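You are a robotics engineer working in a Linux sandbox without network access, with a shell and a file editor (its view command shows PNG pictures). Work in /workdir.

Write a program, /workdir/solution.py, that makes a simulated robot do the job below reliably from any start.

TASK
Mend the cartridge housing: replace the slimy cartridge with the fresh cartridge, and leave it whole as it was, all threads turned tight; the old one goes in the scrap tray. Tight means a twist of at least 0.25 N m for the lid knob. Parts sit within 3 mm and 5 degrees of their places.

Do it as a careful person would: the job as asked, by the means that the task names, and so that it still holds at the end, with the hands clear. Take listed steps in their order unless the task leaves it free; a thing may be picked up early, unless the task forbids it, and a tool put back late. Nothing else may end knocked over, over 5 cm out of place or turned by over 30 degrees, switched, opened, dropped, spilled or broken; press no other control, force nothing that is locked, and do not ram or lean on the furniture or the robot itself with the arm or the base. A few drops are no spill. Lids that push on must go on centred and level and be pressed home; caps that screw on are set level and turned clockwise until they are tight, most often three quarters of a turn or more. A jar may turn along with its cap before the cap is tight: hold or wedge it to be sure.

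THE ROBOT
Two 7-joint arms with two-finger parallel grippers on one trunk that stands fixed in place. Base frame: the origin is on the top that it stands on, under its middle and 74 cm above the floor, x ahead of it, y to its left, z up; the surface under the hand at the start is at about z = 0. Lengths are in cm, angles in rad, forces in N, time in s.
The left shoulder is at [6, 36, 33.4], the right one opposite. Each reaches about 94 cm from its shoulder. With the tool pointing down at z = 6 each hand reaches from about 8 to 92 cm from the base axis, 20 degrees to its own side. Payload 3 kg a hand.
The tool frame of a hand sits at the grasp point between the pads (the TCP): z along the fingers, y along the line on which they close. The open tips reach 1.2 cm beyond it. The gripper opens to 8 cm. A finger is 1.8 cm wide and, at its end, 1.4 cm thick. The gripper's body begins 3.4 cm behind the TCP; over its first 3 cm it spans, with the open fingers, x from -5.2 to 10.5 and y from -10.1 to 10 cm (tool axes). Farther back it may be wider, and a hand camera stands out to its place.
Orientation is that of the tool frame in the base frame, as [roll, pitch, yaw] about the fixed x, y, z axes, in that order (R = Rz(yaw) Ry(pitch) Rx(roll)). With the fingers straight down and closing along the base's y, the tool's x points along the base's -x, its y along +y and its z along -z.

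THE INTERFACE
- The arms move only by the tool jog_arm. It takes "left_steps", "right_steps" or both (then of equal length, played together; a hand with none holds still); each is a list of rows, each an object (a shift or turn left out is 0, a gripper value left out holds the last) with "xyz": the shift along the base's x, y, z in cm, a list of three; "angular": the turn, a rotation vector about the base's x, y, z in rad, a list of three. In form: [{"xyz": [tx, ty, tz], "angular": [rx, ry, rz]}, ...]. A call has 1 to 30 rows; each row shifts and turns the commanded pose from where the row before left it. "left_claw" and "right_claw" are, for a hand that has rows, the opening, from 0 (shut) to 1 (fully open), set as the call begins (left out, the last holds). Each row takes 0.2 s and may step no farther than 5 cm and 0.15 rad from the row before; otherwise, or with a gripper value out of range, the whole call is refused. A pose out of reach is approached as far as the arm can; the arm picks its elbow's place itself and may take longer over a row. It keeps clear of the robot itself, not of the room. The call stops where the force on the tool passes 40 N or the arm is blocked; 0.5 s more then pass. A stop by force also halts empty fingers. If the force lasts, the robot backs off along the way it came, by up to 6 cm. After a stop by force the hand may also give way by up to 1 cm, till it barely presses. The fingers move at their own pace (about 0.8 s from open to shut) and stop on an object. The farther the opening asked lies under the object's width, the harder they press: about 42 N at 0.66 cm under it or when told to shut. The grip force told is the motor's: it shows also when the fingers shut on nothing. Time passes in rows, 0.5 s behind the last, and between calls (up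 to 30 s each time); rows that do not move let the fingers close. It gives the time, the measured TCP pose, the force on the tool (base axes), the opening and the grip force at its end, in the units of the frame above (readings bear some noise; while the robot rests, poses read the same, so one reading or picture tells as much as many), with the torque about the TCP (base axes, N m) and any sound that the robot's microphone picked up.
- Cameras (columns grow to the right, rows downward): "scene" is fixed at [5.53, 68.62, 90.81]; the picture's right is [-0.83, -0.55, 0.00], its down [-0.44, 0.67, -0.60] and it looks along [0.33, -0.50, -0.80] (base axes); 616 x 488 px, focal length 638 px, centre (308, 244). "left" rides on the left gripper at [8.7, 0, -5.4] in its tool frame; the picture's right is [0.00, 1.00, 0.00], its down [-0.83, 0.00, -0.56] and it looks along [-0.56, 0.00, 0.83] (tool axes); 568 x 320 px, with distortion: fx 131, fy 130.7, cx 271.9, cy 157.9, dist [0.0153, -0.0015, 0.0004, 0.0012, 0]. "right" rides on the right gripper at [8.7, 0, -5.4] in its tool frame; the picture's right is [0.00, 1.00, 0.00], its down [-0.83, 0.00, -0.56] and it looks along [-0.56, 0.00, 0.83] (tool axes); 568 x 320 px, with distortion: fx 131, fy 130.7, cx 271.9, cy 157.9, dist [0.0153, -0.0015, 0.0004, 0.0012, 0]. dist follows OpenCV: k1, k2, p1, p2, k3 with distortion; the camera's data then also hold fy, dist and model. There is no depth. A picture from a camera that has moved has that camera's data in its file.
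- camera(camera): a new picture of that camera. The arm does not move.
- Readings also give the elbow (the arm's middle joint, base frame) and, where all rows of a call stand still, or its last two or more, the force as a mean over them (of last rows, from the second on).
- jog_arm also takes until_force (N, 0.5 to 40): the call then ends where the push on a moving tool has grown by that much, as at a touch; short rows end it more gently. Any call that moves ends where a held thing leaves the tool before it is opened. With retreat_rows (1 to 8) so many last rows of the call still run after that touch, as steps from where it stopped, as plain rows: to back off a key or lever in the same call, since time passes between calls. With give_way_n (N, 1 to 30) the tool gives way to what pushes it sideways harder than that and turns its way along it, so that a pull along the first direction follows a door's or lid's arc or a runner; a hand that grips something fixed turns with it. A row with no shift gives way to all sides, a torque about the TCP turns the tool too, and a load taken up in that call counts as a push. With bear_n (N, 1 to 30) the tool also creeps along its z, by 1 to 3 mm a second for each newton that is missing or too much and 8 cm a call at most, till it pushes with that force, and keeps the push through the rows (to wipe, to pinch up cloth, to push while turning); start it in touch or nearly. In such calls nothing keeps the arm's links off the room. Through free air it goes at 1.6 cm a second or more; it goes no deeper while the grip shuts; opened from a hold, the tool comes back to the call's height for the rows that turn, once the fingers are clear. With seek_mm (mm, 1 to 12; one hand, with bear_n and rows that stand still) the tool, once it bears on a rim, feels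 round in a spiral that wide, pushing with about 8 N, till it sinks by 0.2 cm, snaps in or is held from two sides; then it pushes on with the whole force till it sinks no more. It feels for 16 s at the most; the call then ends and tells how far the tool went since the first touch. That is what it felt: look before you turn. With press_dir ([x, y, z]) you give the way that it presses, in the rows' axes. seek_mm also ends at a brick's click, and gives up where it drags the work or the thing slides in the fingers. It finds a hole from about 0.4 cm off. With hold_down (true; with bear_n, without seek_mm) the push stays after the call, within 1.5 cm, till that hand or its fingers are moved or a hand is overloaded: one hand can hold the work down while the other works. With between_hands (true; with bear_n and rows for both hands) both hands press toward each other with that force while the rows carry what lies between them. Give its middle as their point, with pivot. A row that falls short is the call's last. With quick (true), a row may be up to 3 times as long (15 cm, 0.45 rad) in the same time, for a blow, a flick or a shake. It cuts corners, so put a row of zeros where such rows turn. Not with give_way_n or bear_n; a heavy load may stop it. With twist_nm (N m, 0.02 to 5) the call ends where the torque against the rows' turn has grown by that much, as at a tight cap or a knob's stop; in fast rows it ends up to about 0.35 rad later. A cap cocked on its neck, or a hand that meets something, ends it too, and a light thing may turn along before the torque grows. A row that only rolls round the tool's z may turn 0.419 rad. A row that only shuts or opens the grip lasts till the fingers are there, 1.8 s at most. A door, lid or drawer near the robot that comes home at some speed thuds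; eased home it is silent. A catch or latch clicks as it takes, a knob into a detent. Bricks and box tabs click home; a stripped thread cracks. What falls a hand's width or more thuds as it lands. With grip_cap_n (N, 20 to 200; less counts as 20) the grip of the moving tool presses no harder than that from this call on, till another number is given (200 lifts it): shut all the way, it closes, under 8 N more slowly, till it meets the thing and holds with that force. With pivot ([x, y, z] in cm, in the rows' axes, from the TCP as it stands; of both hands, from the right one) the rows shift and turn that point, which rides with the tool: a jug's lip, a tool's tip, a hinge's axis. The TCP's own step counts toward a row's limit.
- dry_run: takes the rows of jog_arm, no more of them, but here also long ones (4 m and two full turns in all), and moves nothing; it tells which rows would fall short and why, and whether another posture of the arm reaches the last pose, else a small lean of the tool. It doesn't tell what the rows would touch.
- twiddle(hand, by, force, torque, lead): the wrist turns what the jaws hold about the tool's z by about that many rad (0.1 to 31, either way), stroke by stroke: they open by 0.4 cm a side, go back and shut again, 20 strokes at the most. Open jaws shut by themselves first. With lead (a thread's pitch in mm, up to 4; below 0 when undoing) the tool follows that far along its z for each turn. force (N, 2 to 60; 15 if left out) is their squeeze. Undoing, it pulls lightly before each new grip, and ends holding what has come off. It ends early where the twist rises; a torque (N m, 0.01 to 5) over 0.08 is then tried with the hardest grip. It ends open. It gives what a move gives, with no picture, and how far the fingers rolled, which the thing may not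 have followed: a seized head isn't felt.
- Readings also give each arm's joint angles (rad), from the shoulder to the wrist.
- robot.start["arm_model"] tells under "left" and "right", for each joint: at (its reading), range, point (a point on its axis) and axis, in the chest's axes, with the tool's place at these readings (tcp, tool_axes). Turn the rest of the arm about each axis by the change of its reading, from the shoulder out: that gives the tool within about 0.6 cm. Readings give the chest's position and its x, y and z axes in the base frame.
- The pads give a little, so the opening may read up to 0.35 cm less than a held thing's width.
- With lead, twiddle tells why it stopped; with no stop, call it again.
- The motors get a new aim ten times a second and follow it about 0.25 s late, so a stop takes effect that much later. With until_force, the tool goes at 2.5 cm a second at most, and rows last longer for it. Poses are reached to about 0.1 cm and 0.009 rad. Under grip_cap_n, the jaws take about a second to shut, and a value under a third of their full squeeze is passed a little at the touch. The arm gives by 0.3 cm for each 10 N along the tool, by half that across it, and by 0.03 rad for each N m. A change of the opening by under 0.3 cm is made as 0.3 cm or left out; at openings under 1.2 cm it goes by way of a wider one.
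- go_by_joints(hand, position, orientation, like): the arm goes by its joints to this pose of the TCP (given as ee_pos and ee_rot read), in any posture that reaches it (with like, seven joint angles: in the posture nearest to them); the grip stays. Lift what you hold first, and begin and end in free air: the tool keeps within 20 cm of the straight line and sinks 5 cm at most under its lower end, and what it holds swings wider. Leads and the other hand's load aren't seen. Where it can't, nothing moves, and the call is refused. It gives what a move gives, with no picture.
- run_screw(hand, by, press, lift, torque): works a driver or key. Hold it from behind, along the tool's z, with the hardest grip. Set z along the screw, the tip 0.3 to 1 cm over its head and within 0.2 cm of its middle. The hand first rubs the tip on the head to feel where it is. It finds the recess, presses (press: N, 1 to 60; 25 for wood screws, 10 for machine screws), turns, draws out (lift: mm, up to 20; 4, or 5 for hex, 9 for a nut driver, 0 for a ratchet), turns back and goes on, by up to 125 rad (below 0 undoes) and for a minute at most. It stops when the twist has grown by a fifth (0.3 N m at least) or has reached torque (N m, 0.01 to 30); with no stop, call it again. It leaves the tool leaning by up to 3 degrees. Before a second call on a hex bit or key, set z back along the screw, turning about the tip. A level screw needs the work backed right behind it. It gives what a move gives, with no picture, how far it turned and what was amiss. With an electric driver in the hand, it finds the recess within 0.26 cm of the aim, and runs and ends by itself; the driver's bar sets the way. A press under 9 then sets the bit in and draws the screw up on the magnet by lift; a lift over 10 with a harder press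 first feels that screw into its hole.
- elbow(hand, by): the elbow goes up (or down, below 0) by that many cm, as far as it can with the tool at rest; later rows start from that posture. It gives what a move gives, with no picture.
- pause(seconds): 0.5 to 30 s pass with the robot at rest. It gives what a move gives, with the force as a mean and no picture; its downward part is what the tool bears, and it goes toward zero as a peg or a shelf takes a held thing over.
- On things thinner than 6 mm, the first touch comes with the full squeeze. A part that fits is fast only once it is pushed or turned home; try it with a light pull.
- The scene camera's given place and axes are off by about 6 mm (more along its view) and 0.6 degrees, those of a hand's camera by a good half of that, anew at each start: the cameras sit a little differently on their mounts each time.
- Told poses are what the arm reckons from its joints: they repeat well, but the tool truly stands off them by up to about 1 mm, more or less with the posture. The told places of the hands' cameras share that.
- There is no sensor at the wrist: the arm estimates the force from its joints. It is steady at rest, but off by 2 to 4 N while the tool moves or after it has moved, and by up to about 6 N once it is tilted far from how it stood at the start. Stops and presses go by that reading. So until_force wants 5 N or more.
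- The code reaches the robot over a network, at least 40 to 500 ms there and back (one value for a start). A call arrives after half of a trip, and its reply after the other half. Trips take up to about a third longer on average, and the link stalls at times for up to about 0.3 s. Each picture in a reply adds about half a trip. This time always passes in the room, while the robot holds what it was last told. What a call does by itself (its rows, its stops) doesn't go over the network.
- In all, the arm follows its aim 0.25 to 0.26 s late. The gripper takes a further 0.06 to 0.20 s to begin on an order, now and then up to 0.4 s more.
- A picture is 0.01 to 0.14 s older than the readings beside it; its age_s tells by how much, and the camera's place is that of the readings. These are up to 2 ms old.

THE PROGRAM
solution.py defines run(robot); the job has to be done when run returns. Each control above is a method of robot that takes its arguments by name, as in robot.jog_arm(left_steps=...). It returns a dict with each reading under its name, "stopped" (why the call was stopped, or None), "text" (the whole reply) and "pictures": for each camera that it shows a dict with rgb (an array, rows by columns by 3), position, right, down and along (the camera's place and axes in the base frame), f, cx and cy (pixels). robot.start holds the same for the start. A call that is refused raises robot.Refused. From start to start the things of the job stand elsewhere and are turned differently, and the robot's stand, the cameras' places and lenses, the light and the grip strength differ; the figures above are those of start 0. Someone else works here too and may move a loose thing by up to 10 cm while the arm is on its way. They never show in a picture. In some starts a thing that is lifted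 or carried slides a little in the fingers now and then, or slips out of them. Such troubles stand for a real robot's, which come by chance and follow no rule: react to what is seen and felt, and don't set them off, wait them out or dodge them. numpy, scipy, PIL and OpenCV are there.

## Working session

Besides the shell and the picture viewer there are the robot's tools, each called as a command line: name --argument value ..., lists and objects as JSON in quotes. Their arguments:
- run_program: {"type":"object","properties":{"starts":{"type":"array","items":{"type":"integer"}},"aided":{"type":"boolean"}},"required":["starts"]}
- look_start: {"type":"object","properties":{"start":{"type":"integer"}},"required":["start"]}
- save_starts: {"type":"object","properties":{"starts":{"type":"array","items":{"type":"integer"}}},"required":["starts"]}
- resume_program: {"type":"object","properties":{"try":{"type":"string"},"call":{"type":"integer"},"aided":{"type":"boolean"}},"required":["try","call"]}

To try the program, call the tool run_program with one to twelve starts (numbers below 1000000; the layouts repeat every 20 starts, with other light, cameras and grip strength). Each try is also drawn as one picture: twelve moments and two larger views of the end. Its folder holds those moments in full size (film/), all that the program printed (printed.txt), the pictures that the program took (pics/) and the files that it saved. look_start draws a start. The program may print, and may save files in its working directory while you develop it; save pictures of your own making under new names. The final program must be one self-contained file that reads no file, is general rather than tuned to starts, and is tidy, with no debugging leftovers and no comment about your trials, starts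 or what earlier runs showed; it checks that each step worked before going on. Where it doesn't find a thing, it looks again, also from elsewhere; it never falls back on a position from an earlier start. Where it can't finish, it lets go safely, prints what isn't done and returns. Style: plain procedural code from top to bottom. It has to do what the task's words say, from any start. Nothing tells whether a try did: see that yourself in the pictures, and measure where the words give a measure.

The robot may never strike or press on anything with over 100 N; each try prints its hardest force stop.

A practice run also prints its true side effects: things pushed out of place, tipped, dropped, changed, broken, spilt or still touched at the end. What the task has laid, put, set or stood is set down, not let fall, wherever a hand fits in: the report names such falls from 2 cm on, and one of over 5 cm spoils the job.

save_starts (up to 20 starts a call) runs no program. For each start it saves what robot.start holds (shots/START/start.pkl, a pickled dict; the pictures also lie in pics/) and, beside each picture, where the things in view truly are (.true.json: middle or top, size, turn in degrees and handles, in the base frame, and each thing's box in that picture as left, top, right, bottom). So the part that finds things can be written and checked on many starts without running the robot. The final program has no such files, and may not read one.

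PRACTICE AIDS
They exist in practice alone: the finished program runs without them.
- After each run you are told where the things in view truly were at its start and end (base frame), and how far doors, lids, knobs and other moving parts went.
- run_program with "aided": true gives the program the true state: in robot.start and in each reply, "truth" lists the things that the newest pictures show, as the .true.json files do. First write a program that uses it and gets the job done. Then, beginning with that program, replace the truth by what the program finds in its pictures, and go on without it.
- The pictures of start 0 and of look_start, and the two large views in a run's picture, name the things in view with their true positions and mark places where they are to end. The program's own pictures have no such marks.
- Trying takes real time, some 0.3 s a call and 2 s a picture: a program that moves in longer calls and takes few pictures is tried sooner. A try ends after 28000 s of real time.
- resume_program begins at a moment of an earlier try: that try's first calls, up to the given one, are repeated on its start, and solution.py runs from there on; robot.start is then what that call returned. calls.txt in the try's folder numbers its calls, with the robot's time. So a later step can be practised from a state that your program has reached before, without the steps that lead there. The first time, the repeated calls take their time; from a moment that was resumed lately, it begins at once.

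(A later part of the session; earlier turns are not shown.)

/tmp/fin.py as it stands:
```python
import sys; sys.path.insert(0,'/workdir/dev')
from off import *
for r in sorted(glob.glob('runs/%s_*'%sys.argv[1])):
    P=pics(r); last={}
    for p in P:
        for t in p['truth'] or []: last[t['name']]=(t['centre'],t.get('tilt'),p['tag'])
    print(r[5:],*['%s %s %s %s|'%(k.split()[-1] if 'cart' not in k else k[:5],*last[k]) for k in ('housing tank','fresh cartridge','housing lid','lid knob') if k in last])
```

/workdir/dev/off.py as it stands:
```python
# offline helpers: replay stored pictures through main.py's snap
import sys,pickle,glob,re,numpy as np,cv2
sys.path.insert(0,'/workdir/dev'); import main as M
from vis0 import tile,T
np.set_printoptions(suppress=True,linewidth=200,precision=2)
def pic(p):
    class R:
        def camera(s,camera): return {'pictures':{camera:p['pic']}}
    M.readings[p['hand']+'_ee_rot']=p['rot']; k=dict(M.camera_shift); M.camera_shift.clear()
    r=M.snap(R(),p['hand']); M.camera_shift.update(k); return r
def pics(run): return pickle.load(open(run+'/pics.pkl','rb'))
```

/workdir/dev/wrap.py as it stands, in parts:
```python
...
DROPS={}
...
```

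View /workdir/runs/032_start2/film.png

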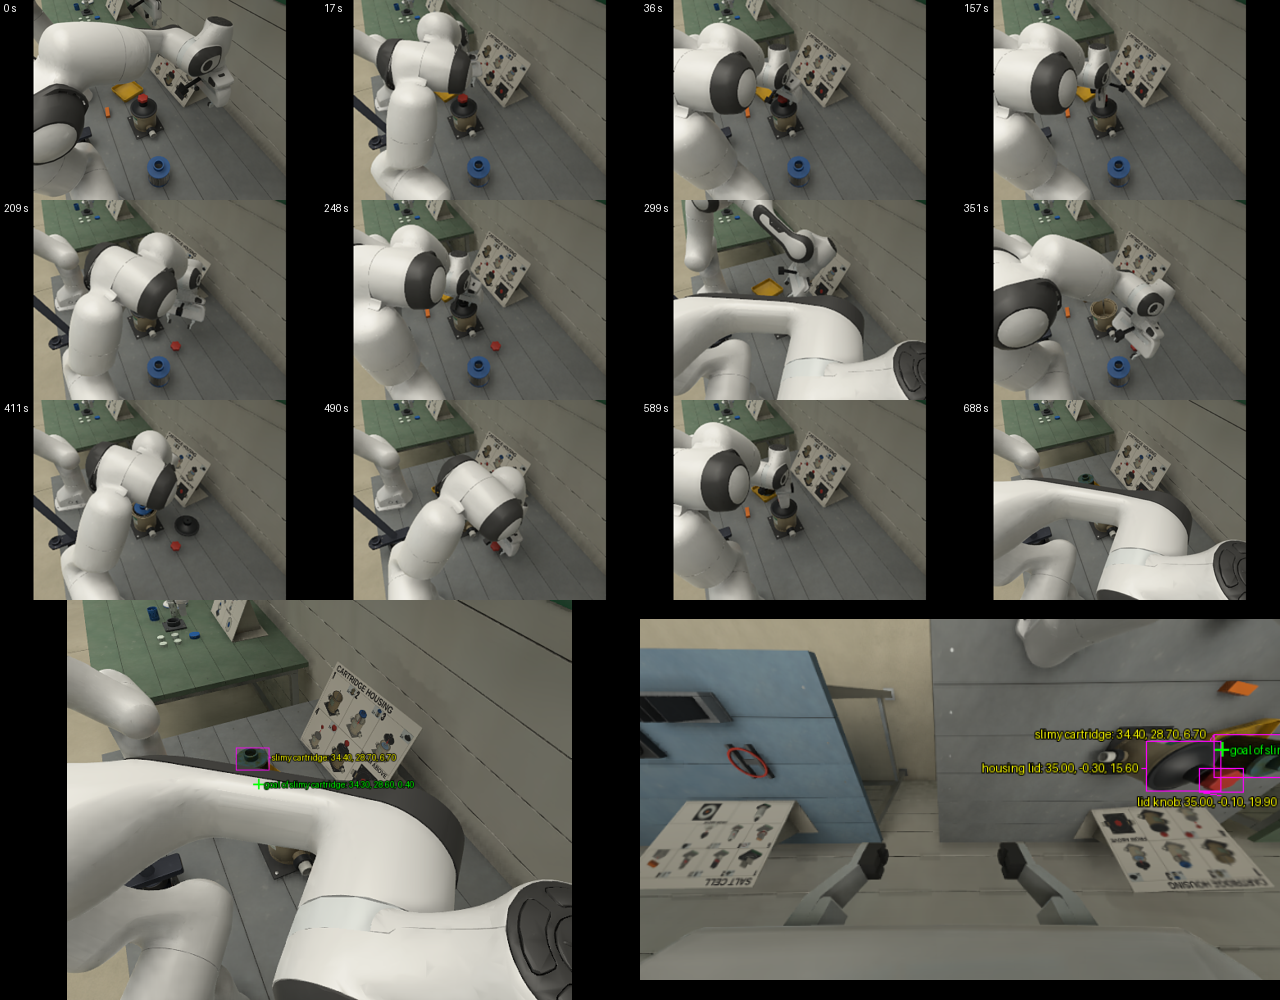

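```bash
cd /workdir; awk '$1>=250 && $1<=300' runs/032_start18/log.txt | cut -c1-260; sed -i "s/for t in p\['truth'\] or \[\]: last/for t in [t for t in p['truth'] or [] if 'centre' in t]: last/" /tmp/fin.py; python3 /tmp/fin.py 032
```

```text
 252.0   feel_down  right ([50.88, -38.95, 10.02],-1.05,0.71) -> True at ([50.88, -38.94, 10.01],-1.05,0.71) j56 [0.578, 1.168] gap 8.0 F [-1.6, 0.7, 0.7]  thud
 252.0   snap 12 right [49.48, -36.69, 19.6] -1.05
 252.0   best_way  right  None 0.96 -> (([50.88, -38.94, 17.0],-1.05,0.71),([59.88, -14.2, 20.02],1.31,0.71),([59.88, -14.2, 20.02],1.31,0.71)) 
 256.2   move  right (([50.88, -38.94, 17.0],-1.05,0.71),([59.88, -14.2, 20.02],1.31,0.71)) -> False at ([54.72, -28.41, 18.35],-0.03,0.71) j56 [0.072, 1.576] gap 8.0 F [-1.3, -3.1, 0.4] stopped in row 14 (right hand): the arm was blocked; the commanded pose i
 260.6   best_way  right  None 0.96 -> (([28.01, -61.93, 45.06],0.00,-0.00),([59.88, -14.2, 20.02],1.31,0.71),([59.88, -14.2, 20.02],1.31,0.71)) 
 266.1   snap 13 right [59.45, -16.7, 29.58] 1.31
 266.1   best_way  right  None 2.16 -> (([59.87, -14.18, 20.02],1.31,0.72),([46.0, -20.74, 17.0],1.57,0.71),([46.0, -20.74, 10.02],1.57,0.71)) 
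 273.1   feel_down  right ([46.0, -20.74, 10.02],1.57,0.71) -> True at ([46.04, -20.79, 10.02],1.57,0.72) j56 [-0.764, 1.084] gap 8.0 F [2.7, -1.8, -0.1]  thud
 273.1   snap 14 right [46.33, -23.4, 19.58] 1.57
 273.1   lie_of (pic,pic,pic) knob [56.25, -27.75, 0.0] -> ([54.79, -27.89, 1.22],[0.82, 0.1, 0.57],0.95) 
 273.1  study -> [0.82, 0.1, 0.57] foot [54.79, -27.89, 1.22] tilt 55 centre err [0.03, -0.05, 0.11] true tilt 56
 273.1  free_spot right knob -> [54.75, -28.0, 0.0] 
 273.1  > shift  right knob [54.75, -28.0, 0.0] [0.82, 0.1, 0.57]
 273.1   > pick  right knob [0.82, 0.1, 0.57]
 273.1    > surround  right knob [0.82, 0.1, 0.57]
 273.1     best_way  right  knob 1.02  -> (([46.04, -20.79, 17.0],1.57,0.72),([56.63, -27.66, 17.0],3.27,-0.30),([56.63, -27.66, 2.35],3.27,-0.30),([56.63, -27.66, 24.35],3.27,-0.30)) 
 295.9     feel_down  right ([56.63, -27.66, 2.35],3.27,-0.30) -> True at ([56.61, -27.61, 2.28],3.27,-0.30) j56 [-0.098, 0.764] gap 7.2 F [-0.2, 0.1, 0.8]  thud
 297.2    surround -> True at ([56.56, -27.68, 2.33],3.26,-0.30) j56 [-0.08, 0.773] gap 7.2 F [1.0, 1.0, 1.3]  thud
 299.4   pick -> True at ([56.55, -27.68, 2.32],3.26,-0.30) j56 [-0.08, 0.773] gap 5.02 F [1.1, 1.2, 1.5]  thud
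 299.4   > set_down  right knob [54.75, -28.0, 0.0] -0.66
 299.4    best_way  right  knob 3.26 -> (([56.55, -27.68, 4.32],3.26,-0.30),([54.79, -27.91, 4.32],1.17,0.66),([54.79, -27.91, 2.0],1.17,0.66)) 
032_start10 tank [24.9, -5.1, 9.9] 0 t676| fresh [24.8, -5.1, 8.3] 0 t676| lid [24.9, -5.1, 15.6] 0 t676| knob [24.9, -5.1, 19.9] 0 t676|
032_start12 tank [30.0, -5.0, 9.9] 0 t658| fresh [30.0, -5.2, 8.3] 0 t658| lid [30.0, -5.1, 15.6] 0 t658| knob [30.0, -5.0, 19.9] 0 t658|
032_start14 tank [30.0, -5.0, 9.9] 0 t593| fresh [30.1, -5.0, 8.3] 0 t593| lid [30.1, -4.9, 15.6] 0 t593| knob [30.0, -5.0, 19.9] 0 t593|
032_start16 tank [20.0, -0.1, 9.9] 0 t688| fresh [19.9, 0.0, 8.3] 0 t366| lid [19.9, -0.1, 15.6] 0 t688| knob [20.0, -0.1, 19.9] 0 t688|
032_start18 tank [25.0, -5.0, 9.9] 0 t741| fresh [25.0, -5.2, 8.3] 0 t741| lid [25.0, -5.1, 15.6] 0 t741| knob [25.0, -5.0, 19.9] 0 t741|
032_start19 tank [25.0, 0.0, 9.9] 0 t652| fresh [25.0, 0.0, 8.3] 0 t652| lid [25.0, 0.0, 15.6] 0 t652| knob [25.0, 0.0, 19.9] 0 t652|
032_start2 tank [35.0, -0.1, 9.9] 0 t682| fresh [35.0, -0.2, 8.3] 0 t682| lid [35.0, -0.3, 15.6] 0 t682| knob [35.0, -0.1, 19.9] 0 t682|
032_start4 tank [30.0, 5.0, 9.9] 0 t665| fresh [30.0, 5.0, 8.3] 0 t665| lid [29.9, 4.9, 15.6] 0 t665| knob [30.0, 5.0, 19.9] 0 t665|
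032_start5 tank [25.0, -10.0, 9.9] 0 t675| fresh [25.1, -10.0, 8.3] 0 t675| lid [25.0, -9.9, 15.6] 0 t675| knob [25.0, -10.0, 19.9] 0 t675|
032_start6 tank [25.0, 5.0, 9.9] 0 t813| fresh [24.9, 4.9, 8.3] 0 t813| lid [24.9, 4.9, 15.6] 0 t813| knob [24.9, 5.0, 19.9] 0 t813|
032_start8 tank [30.0, 5.0, 9.9] 0 t654| fresh [30.0, 5.1, 8.3] 0 t654| lid [29.9, 5.0, 15.6] 0 t654| knob [30.0, 5.0, 19.9] 0 t654|
032_start9 tank [25.0, -10.1, 9.9] 0 t640| fresh [25.1, -10.0, 8.3] 0 t640| lid [25.0, -10.2, 15.6] 0 t640| knob [25.0, -10.1, 19.9] 0 t640|
```

```bash
cd /workdir; grep -n -E "^ *(6[0-9]|7[0-9]|8[0-9])[ :]" runs/032_start18/calls.txt | cut -c1-220 | head -40; ls runs/032_start18/film
```

```text
60:60 241.3 s camera
61:61 241.8 s dry_run
62:62 248.1 s jog_arm
63:63 252.0 s jog_arm
64:64 252.2 s camera
65:65 252.7 s dry_run
66:66 256.2 s jog_arm
67:67 260.6 s jog_arm
68:68 261.0 s dry_run
69:69 266.1 s jog_arm
70:70 266.2 s camera
71:71 266.7 s dry_run
72:72 269.2 s jog_arm
73:73 273.1 s jog_arm
74:74 273.2 s camera
75:75 283.7 s dry_run
76:76 288.9 s jog_arm
77:77 295.9 s jog_arm
78:78 297.2 s jog_arm
79:79 299.4 s jog_arm
80:80 299.7 s dry_run
81:81 305.4 s jog_arm
82:82 306.9 s elbow
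83:83 308.2 s jog_arm
84:84 310.9 s jog_arm
85:85 312.1 s jog_arm
86:86 314.1 s jog_arm
87:87 315.8 s jog_arm
88:88 316.2 s dry_run
89:89 318.5 s jog_arm
00_0s.png
01_19s.png
02_37s.png
03_161s.png
04_210s.png
05_256s.png
06_322s.png
07_382s.png
08_450s.png
09_535s.png
10_651s.png
11_748s.png
```

```bash
cd /workdir; cat > dev/drops.py <<'EOF'

# ---- drops
DROPS.update({('old cartridge',False):1,('fresh cartridge',True):1})
DROP_AT={'knob':(0.5,16),'lid':(1,14),'old cartridge':(2,12),'fresh cartridge':(2,12)}
EOF
cat dev/main.py dev/wrap.py dev/drops.py > solution.py
```

```text
(no output)
```

run_program --starts '[0,1,3,4,5,7,8,11,13,14,15,17]' --aided true

```text
start 0: the program ran to its end; ended at 815 s after 452 calls; force stops 0; side effects: cf old was dropped, not set down; picture: runs/033_start0/film.png
truly, at the start (base frame, cm): fresh cartridge middle [24.7, -15.4, 6.3], turned 170.0 degrees; housing lid middle [35.0, 10.0, 15.6], turned -90.0 degrees; lid knob middle [35.0, 10.0, 19.9], turned -90.0 degrees; scrap top [37.7, 37.7, 0.4], turned -98.0 degrees; leaflet middle [60.5, 34.2, 13.3], turned -85.0 degrees; scrap tray middle [37.7, 37.7, 1.5], turned -98.0 degrees; housing tank middle [35.0, 10.0, 9.9], turned -90.0 degrees
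truly, at the end (base frame, cm): fresh cartridge middle [24.7, -15.4, 6.3], turned 170.0 degrees; housing lid middle [52.5, -5.2, 2.9], turned -90.0 degrees; lid knob middle [38.4, -11.9, 1.4], turned -76.0 degrees; slimy cartridge middle [38.4, 40.4, 6.0], turned -5.0 degrees
t242 set_down lid failed, holds False, at [52.47, -5.04, 11.03], 23.1 from the housing
t305 DROP old cartridge at 11.4 from the housing
t349 study old cartridge tilt 107 true (109, [40.7, 40.5, 6.2])
t426 study old cartridge tilt 110 true (109, [40.7, 40.5, 6.2])
t462 set_down old cartridge failed, holds False, at [38.62, 35.46, 16.88], 25.7 from the housing
t503 study old cartridge tilt 103 true (106, [38.4, 40.4, 6.0])
t563 study old cartridge tilt 103 true (106, [38.4, 40.4, 6.0])
t620 study old cartridge tilt 103 true (106, [38.4, 40.4, 6.0])
t680 study old cartridge tilt 103 true (106, [38.4, 40.4, 6.0])
t737 study old cartridge tilt 102 true (106, [38.4, 40.4, 6.0])
t796 study old cartridge tilt 103 true (106, [38.4, 40.4, 6.0])
Stopped: the old cartridge does not stand upright. Not done: scrap the old cartridge, put the fresh cartridge in, put the lid on, turn the knob tight.
end t815

start 1: the program ran to its end; ended at 773 s after 390 calls; force stops 1, the hardest at 40 N; side effects: cf old was dropped, not set down; picture: runs/033_start1/film.png
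truly, at the start (base frame, cm): fresh cartridge middle [42.3, -32.7, 6.3], turned -35.0 degrees; housing lid middle [35.0, 0.0, 15.6], turned -90.0 degrees; lid knob middle [35.0, 0.0, 19.9], turned -90.0 degrees; scrap top [30.9, 29.1, 0.4], turned -72.0 degrees; leaflet middle [59.2, 17.7, 13.3], turned -84.0 degrees; scrap tray middle [30.9, 29.1, 1.5], turned -72.0 degrees
truly, at the end (base frame, cm): fresh cartridge middle [42.3, -32.7, 6.3], turned -35.0 degrees; housing lid middle [41.5, -49.9, 2.9], turned -90.0 degrees; lid knob middle [50.6, -15.8, 1.4], turned -141.0 degrees; slimy cartridge middle [21.6, 17.0, 4.6], turned 167.0 degrees; scrap top [30.6, 29.9, 0.4], turned -76.0 degrees
t303 DROP old cartridge at 6.7 from the housing
t340 study old cartridge tilt 90 true (90, [21.6, 17.0, 4.6])
t400 study old cartridge tilt 90 true (90, [21.6, 17.0, 4.6])
t457 study old cartridge tilt 90 true (90, [21.6, 17.0, 4.6])
t516 study old cartridge tilt 90 true (90, [21.6, 17.0, 4.6])
t577 study old cartridge tilt 90 true (90, [21.6, 17.0, 4.6])
t634 study old cartridge tilt 90 true (90, [21.6, 17.0, 4.6])
t693 study old cartridge tilt 90 true (90, [21.6, 17.0, 4.6])
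t750 study old cartridge tilt 90 true (90, [21.6, 17.0, 4.6])
Stopped: the old cartridge does not stand upright. Not done: scrap the old cartridge, put the fresh cartridge in, put the lid on, turn the knob tight.
end t773

start 3: the program ran to its end; ended at 776 s after 359 calls; force stops 3, the hardest at 40 N; side effects: cf old was dropped, not set down; picture: runs/033_start3/film.png
truly, at the start (base frame, cm): fresh cartridge middle [28.9, -19.4, 6.3], turned -129.0 degrees; housing lid middle [25.0, 5.0, 15.6], turned -90.0 degrees; lid knob middle [25.0, 5.0, 19.9], turned -90.0 degrees; scrap top [24.9, 33.4, 0.4], turned -105.0 degrees; leaflet middle [48.6, 28.9, 13.3], turned -90.0 degrees
truly, at the end (base frame, cm): fresh cartridge middle [28.9, -19.4, 6.3], turned -129.0 degrees; housing lid middle [45.3, -26.0, 2.9], turned -75.0 degrees; lid knob middle [39.3, -11.7, 1.4], turned -2.0 degrees; slimy cartridge middle [23.1, 24.3, 4.9], turned 176.0 degrees; scrap top [25.3, 36.4, 0.4], turned -105.0 degrees
t298 DROP old cartridge at 6.6 from the housing
t335 study old cartridge tilt 90 true (87, [23.1, 24.3, 4.9])
t395 study old cartridge tilt 90 true (87, [23.1, 24.3, 4.9])
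t452 study old cartridge tilt 90 true (87, [23.1, 24.3, 4.9])
t512 study old cartridge tilt 90 true (87, [23.1, 24.3, 4.9])
t570 study old cartridge tilt 90 true (87, [23.1, 24.3, 4.9])
t626 study old cartridge tilt 90 true (87, [23.1, 24.3, 4.9])
t687 study old cartridge tilt 90 true (87, [23.1, 24.3, 4.9])
t746 study old cartridge tilt 90 true (87, [23.1, 24.3, 4.9])
Stopped: the old cartridge does not stand upright. Not done: scrap the old cartridge, put the fresh cartridge in, put the lid on, turn the knob tight.
end t776

start 4: the program ran to its end; ended at 841 s after 648 calls; force stops 0; side effects: cf old was dropped, not set down; picture: runs/033_start4/film.png
truly, at the start (base frame, cm): fresh cartridge middle [13.4, -12.9, 6.3], turned 24.0 degrees; housing lid middle [30.0, 5.0, 15.6], turned -90.0 degrees; lid knob middle [30.0, 5.0, 19.9], turned -90.0 degrees; scrap top [29.7, 32.2, 0.4], turned -66.0 degrees; leaflet middle [53.7, 21.5, 13.3], turned -96.0 degrees; scrap tray middle [29.7, 32.2, 1.5], turned -66.0 degrees; housing tank middle [30.0, 5.0, 9.9], turned -90.0 degrees
truly, at the end (base frame, cm): fresh cartridge middle [13.4, -12.9, 6.3], turned 24.0 degrees; housing lid middle [53.3, -14.2, 2.9], turned -90.0 degrees; lid knob middle [38.1, -15.5, 1.4], turned -147.0 degrees; slimy cartridge middle [27.6, 30.6, 5.0], turned -159.0 degrees
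t301 DROP old cartridge at 11.3 from the housing
t329 study old cartridge tilt 90 true (90, [28.2, 32.8, 5.0])
t424 study old cartridge tilt 90 true (90, [27.6, 30.6, 5.0])
t492 study old cartridge tilt 90 true (90, [27.6, 30.6, 5.0])
t558 study old cartridge tilt 90 true (90, [27.6, 30.6, 5.0])
t625 study old cartridge tilt 90 true (90, [27.6, 30.6, 5.0])
t690 study old cartridge tilt 90 true (90, [27.6, 30.6, 5.0])
t755 study old cartridge tilt 90 true (90, [27.6, 30.6, 5.0])
t820 study old cartridge tilt 90 true (90, [27.6, 30.6, 5.0])
Stopped: the old cartridge does not stand upright. Not done: scrap the old cartridge, put the fresh cartridge in, put the lid on, turn the knob tight.
end t841

start 5: the program ran to its end; ended at 785 s after 335 calls; force stops 0; side effects: cf old was dropped, not set down; picture: runs/033_start5/film.png
truly, at the start (base frame, cm): fresh cartridge middle [34.5, -32.9, 6.3], turned -110.0 degrees; housing lid middle [25.0, -10.0, 15.6], turned -90.0 degrees; lid knob middle [25.0, -10.0, 19.9], turned -90.0 degrees; scrap top [25.0, 19.9, 0.4], turned -92.0 degrees; leaflet middle [52.4, 25.3, 13.3], turned -101.0 degrees
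truly, at the end (base frame, cm): fresh cartridge middle [34.5, -32.9, 6.3], turned -110.0 degrees; housing lid middle [51.3, -10.4, 2.9], turned -90.0 degrees; lid knob middle [43.0, -22.4, 1.4], turned -106.0 degrees; slimy cartridge middle [23.4, 9.0, 6.0], turned 123.0 degrees; scrap top [25.0, 20.8, 0.4], turned -93.0 degrees
t302 DROP old cartridge at 2.2 from the housing
t370 study old cartridge tilt 107 true (113, [23.4, 9.0, 6.0])
t426 study old cartridge tilt 110 true (113, [23.4, 9.0, 6.0])
t482 study old cartridge tilt 110 true (113, [23.4, 9.0, 6.0])
t535 study old cartridge tilt 91 true (113, [23.4, 9.0, 6.0])
t597 study old cartridge tilt 109 true (113, [23.4, 9.0, 6.0])
t649 study old cartridge tilt 108 true (113, [23.4, 9.0, 6.0])
t704 study old cartridge tilt 110 true (113, [23.4, 9.0, 6.0])
t757 study old cartridge tilt 109 true (113, [23.4, 9.0, 6.0])
Stopped: the old cartridge does not stand upright. Not done: scrap the old cartridge, put the fresh cartridge in, put the lid on, turn the knob tight.
end t785

start 7: the program ran to its end; ended at 995 s after 509 calls; force stops 0; side effects: cf old was dropped, not set down; picture: runs/033_start7/film.png
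truly, at the start (base frame, cm): fresh cartridge middle [33.3, -26.4, 6.3], turned -5.0 degrees; housing lid middle [35.0, -5.0, 15.6], turned -90.0 degrees; lid knob middle [35.0, -5.0, 19.9], turned -90.0 degrees; scrap top [30.5, 22.1, 0.4], turned -82.0 degrees; leaflet middle [65.6, 21.1, 13.3], turned -96.0 degrees
truly, at the end (base frame, cm): fresh cartridge middle [33.3, -26.4, 6.3], turned -5.0 degrees; housing lid middle [46.0, -39.2, 2.9], turned -91.0 degrees; lid knob middle [46.5, -23.8, 1.4], turned -141.0 degrees; slimy cartridge middle [23.9, 7.6, 4.6], turned -110.0 degrees; scrap top [30.5, 22.4, 0.4], turned -82.0 degrees
t331 DROP old cartridge at 12.0 from the housing
t383 study old cartridge tilt 93 true (90, [23.9, 7.6, 4.6])
t464 study old cartridge tilt 94 true (90, [23.9, 7.6, 4.6])
t549 study old cartridge tilt 91 true (90, [23.9, 7.6, 4.6])
t628 study old cartridge tilt 93 true (90, [23.9, 7.6, 4.6])
t710 study old cartridge tilt 93 true (90, [23.9, 7.6, 4.6])
t791 study old cartridge tilt 94 true (90, [23.9, 7.6, 4.6])
t873 study old cartridge tilt 94 true (90, [23.9, 7.6, 4.6])
t955 study old cartridge tilt 93 true (90, [23.9, 7.6, 4.6])
Stopped: the old cartridge does not stand upright. Not done: scrap the old cartridge, put the fresh cartridge in, put the lid on, turn the knob tight.
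end t994

start 8: the program ran to its end; ended at 1291 s after 716 calls; force stops 0; side effects: sc comb was pushed out of place; picture: runs/033_start8/film.png
truly, at the start (base frame, cm): fresh cartridge middle [17.7, -20.6, 6.3], turned -121.0 degrees; housing lid middle [30.0, 5.0, 15.6], turned -90.0 degrees; lid knob middle [30.0, 5.0, 19.9], turned -90.0 degrees; scrap top [26.0, 32.4, 0.4], turned -92.0 degrees; leaflet middle [49.8, 42.6, 13.3], turned -94.0 degrees; housing tank middle [30.0, 5.0, 9.9], turned -90.0 degrees
truly, at the end (base frame, cm): fresh cartridge middle [10.6, -6.0, 4.6], turned -5.0 degrees; housing lid middle [50.3, -5.9, 2.9], turned -90.0 degrees; lid knob middle [38.0, -15.4, 1.4], turned -146.0 degrees; slimy cartridge middle [26.0, 32.4, 6.7], turned -33.0 degrees; scrap top [26.0, 32.5, 0.4], turned -93.0 degrees
t310 DROP old cartridge at 2.3 from the housing
t370 study old cartridge tilt 90 true (90, [8.9, 8.3, 4.6])
t409 set_down old cartridge failed, holds True, at [50.92, 8.34, 39.1], 21.3 from the housing
t409 set_down old cartridge failed, holds True, at [50.92, 8.34, 39.1], 21.3 from the housing
t594 DROP fresh cartridge at 10.8 from the housing
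t642 study fresh cartridge tilt 90 true (90, [10.6, -6.0, 4.6])
t720 study fresh cartridge tilt 99 true (90, [10.6, -6.0, 4.6])
t797 study fresh cartridge tilt 90 true (90, [10.6, -6.0, 4.6])
t894 study fresh cartridge tilt 91 true (90, [10.6, -6.0, 4.6])
t974 study fresh cartridge tilt 90 true (90, [10.6, -6.0, 4.6])
t1069 study fresh cartridge tilt 91 true (90, [10.6, -6.0, 4.6])
t1167 study fresh cartridge tilt 91 true (90, [10.6, -6.0, 4.6])
t1260 study fresh cartridge tilt 91 true (90, [10.6, -6.0, 4.6])
Stopped: the fresh cartridge does not stand upright. Not done: put the fresh cartridge in, put the lid on, turn the knob tight.
end t1291

start 11: the program ran to its end; ended at 1023 s after 600 calls; force stops 1, the hardest at 44 N; side effects: none; picture: runs/033_start11/film.png
truly, at the start (base frame, cm): fresh cartridge middle [26.9, -27.2, 6.3], turned 101.0 degrees; housing lid middle [25.0, 0.0, 15.6], turned -90.0 degrees; lid knob middle [25.0, 0.0, 19.9], turned -90.0 degrees; scrap top [25.6, 30.0, 0.4], turned -119.0 degrees; leaflet middle [50.4, 23.3, 13.3], turned -92.0 degrees
truly, at the end (base frame, cm): fresh cartridge middle [26.9, -27.2, 6.3], turned 101.0 degrees; housing lid middle [44.3, -31.4, 2.9], turned -75.0 degrees; lid knob middle [39.0, -17.0, 1.4], turned -1.0 degrees; slimy cartridge middle [29.2, 50.3, 6.3], turned -144.0 degrees; scrap top [25.7, 30.2, 0.4], turned -121.0 degrees
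t331 DROP old cartridge at 5.3 from the housing
t388 study old cartridge tilt 90 true (90, [7.4, 20.7, 4.6])
t429 set_down old cartridge failed, holds True, at [38.75, 54.55, 40.9], 56.2 from the housing
t429 set_down old cartridge failed, holds True, at [38.75, 54.55, 40.9], 56.2 from the housing
t527 study old cartridge tilt 90 true (90, [25.1, 57.1, 4.6])
t604 study old cartridge tilt 90 true (90, [25.1, 57.1, 4.6])
t659 study old cartridge tilt 90 true (90, [25.1, 57.0, 4.6])
t714 study old cartridge tilt 90 true (90, [25.1, 57.0, 4.6])
t792 study old cartridge tilt 90 true (90, [25.1, 57.0, 4.6])
t863 study old cartridge tilt 90 true (90, [25.1, 57.0, 4.6])
t894 set_down old cartridge failed, holds False, at [29.92, 53.44, 13.45], 53.6 from the housing
t925 study old cartridge tilt 90 true (90, [24.0, 55.7, 4.6])
t965 set_down old cartridge failed, holds True, at [27.2, 55.25, 40.98], 55.3 from the housing
t965 set_down old cartridge failed, holds True, at [27.2, 55.25, 40.98], 55.3 from the housing
t965 set_down old cartridge failed, holds True, at [27.2, 55.25, 40.98], 55.3 from the housing
t965 set_down old cartridge failed, holds True, at [27.2, 55.25, 40.98], 55.3 from the housing
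Stopped: the old cartridge cannot be set down. Not done: scrap the old cartridge, put the fresh cartridge in, put the lid on, turn the knob tight.
end t1023

start 13: the program ran to its end; ended at 790 s after 504 calls; force stops 0; side effects: sc comb was pushed out of place; cf old was dropped, not set down; picture: runs/033_start13/film.png
truly, at the start (base frame, cm): fresh cartridge middle [34.5, -23.4, 6.3], turned 20.0 degrees; housing lid middle [35.0, 5.0, 15.6], turned -90.0 degrees; lid knob middle [35.0, 5.0, 19.9], turned -90.0 degrees; scrap top [36.6, 29.5, 0.4], turned -85.0 degrees; leaflet middle [57.2, 44.1, 13.3], turned -93.0 degrees; housing tank middle [35.0, 5.0, 9.9], turned -90.0 degrees; scrap tray middle [36.6, 29.5, 1.5], turned -85.0 degrees
truly, at the end (base frame, cm): fresh cartridge middle [34.5, -23.4, 6.3], turned 20.0 degrees; housing lid middle [55.7, -3.3, 2.9], turned -90.0 degrees; lid knob middle [46.0, -14.3, 1.4], turned -131.0 degrees; slimy cartridge middle [16.1, 18.4, 4.6], turned 16.0 degrees; scrap top [36.6, 29.5, 0.4], turned -85.0 degrees
t301 DROP old cartridge at 5.4 from the housing
t340 study old cartridge tilt 90 true (90, [16.1, 18.4, 4.6])
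t402 study old cartridge tilt 90 true (90, [16.1, 18.4, 4.6])
t461 study old cartridge tilt 90 true (90, [16.1, 18.4, 4.6])
t523 study old cartridge tilt 90 true (90, [16.1, 18.4, 4.6])
t584 study old cartridge tilt 90 true (90, [16.1, 18.4, 4.6])
t644 study old cartridge tilt 90 true (90, [16.1, 18.4, 4.6])
t704 study old cartridge tilt 90 true (90, [16.1, 18.4, 4.6])
t764 study old cartridge tilt 90 true (90, [16.1, 18.4, 4.6])
Stopped: the old cartridge does not stand upright. Not done: scrap the old cartridge, put the fresh cartridge in, put the lid on, turn the knob tight.
end t790

start 14: the program ran to its end; ended at 474 s after 270 calls; force stops 0; side effects: none; picture: runs/033_start14/film.png
truly, at the start (base frame, cm): fresh cartridge middle [19.3, -27.0, 6.3], turned -59.0 degrees; housing lid middle [30.0, -5.0, 15.6], turned -90.0 degrees; lid knob middle [30.0, -5.0, 19.9], turned -90.0 degrees; scrap top [26.7, 19.6, 0.4], turned -110.0 degrees; leaflet middle [60.3, 19.3, 13.3], turned -83.0 degrees
truly, at the end (base frame, cm): fresh cartridge middle [19.3, -27.0, 6.3], turned -59.0 degrees; housing lid middle [55.7, -16.7, 2.9], turned -90.0 degrees; lid knob middle [42.1, -23.5, 1.4], turned -147.0 degrees; slimy cartridge middle [45.6, 18.1, 6.3], turned -73.0 degrees; scrap top [28.0, 22.4, 0.4], turned -106.0 degrees
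t288 DROP old cartridge at 7.7 from the housing
t312 study old cartridge tilt 90 true (90, [29.6, 21.0, 5.0])
t407 study old cartridge tilt 90 true (90, [29.6, 21.0, 5.0])
t440 set_down old cartridge failed, holds True, at [43.12, 12.94, 41.06], 22.2 from the housing
t440 set_down old cartridge failed, holds True, at [43.12, 12.94, 41.06], 22.2 from the housing
t440 set_down old cartridge failed, holds True, at [43.12, 12.94, 41.06], 22.2 from the housing
t440 set_down old cartridge failed, holds True, at [43.12, 12.94, 41.06], 22.2 from the housing
Stopped: the old cartridge cannot be set down. Not done: scrap the old cartridge, put the fresh cartridge in, put the lid on, turn the knob tight.
end t474

start 15: the program ran to its end; ended at 730 s after 410 calls; force stops 0; side effects: cf old was dropped, not set down; picture: runs/033_start15/film.png
truly, at the start (base frame, cm): fresh cartridge middle [20.0, -26.5, 6.3], turned -61.0 degrees; housing lid middle [30.0, 0.0, 15.6], turned -90.0 degrees; lid knob middle [30.0, 0.0, 19.9], turned -90.0 degrees; scrap top [25.0, 28.8, 0.4], turned -95.0 degrees; leaflet middle [57.1, 26.1, 13.3], turned -103.0 degrees
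truly, at the end (base frame, cm): fresh cartridge middle [20.0, -26.5, 6.3], turned -61.0 degrees; housing lid middle [51.6, -8.8, 2.9], turned -90.0 degrees; lid knob middle [40.3, -19.5, 1.4], turned -147.0 degrees; slimy cartridge middle [24.7, 17.9, 4.9], turned 178.0 degrees; scrap top [25.0, 30.3, 0.4], turned -96.0 degrees
t290 DROP old cartridge at 7.0 from the housing
t325 study old cartridge tilt 90 true (87, [24.7, 17.9, 4.9])
t383 study old cartridge tilt 90 true (87, [24.7, 17.9, 4.9])
t435 study old cartridge tilt 90 true (87, [24.7, 17.9, 4.9])
t492 study old cartridge tilt 90 true (87, [24.7, 17.9, 4.9])
t548 study old cartridge tilt 90 true (87, [24.7, 17.9, 4.9])
t600 study old cartridge tilt 90 true (87, [24.7, 17.9, 4.9])
t657 study old cartridge tilt 90 true (87, [24.7, 17.9, 4.9])
t709 study old cartridge tilt 90 true (87, [24.7, 17.9, 4.9])
Stopped: the old cartridge does not stand upright. Not done: scrap the old cartridge, put the fresh cartridge in, put the lid on, turn the knob tight.
end t730

start 17: the program ran to its end; ended at 664 s after 320 calls; force stops 0; side effects: cf old was dropped, not set down; picture: runs/033_start17/film.png
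truly, at the start (base frame, cm): fresh cartridge middle [29.0, -24.5, 6.3], turned -56.0 degrees; housing lid middle [35.0, 5.0, 15.6], turned -90.0 degrees; lid knob middle [35.0, 5.0, 19.9], turned -90.0 degrees; scrap top [33.8, 29.5, 0.4], turned -73.0 degrees; leaflet middle [60.7, 26.7, 13.3], turned -81.0 degrees
truly, at the end (base frame, cm): fresh cartridge middle [29.0, -24.5, 6.3], turned -56.0 degrees; housing lid middle [46.5, -20.9, 2.9], turned -90.0 degrees; lid knob middle [45.9, -5.6, 1.4], turned -57.0 degrees; slimy cartridge middle [32.9, 26.4, 6.2], turned 147.0 degrees
t184 set_down knob failed, holds False, at [42.75, -15.77, 16.77], 22.1 from the housing
t297 DROP old cartridge at 10.6 from the housing
t329 study old cartridge tilt 109 true (109, [32.9, 26.4, 6.2])
t374 study old cartridge tilt 111 true (109, [32.9, 26.4, 6.2])
t418 study old cartridge tilt 111 true (109, [32.9, 26.4, 6.2])
t462 study old cartridge tilt 111 true (109, [32.9, 26.4, 6.2])
t508 study old cartridge tilt 111 true (109, [32.9, 26.4, 6.2])
t554 study old cartridge tilt 110 true (109, [32.9, 26.4, 6.2])
t601 study old cartridge tilt 111 true (109, [32.9, 26.4, 6.2])
t646 study old cartridge tilt 111 true (109, [32.9, 26.4, 6.2])
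Stopped: the old cartridge does not stand upright. Not done: scrap the old cartridge, put the fresh cartridge in, put the lid on, turn the knob tight.
end t664
```

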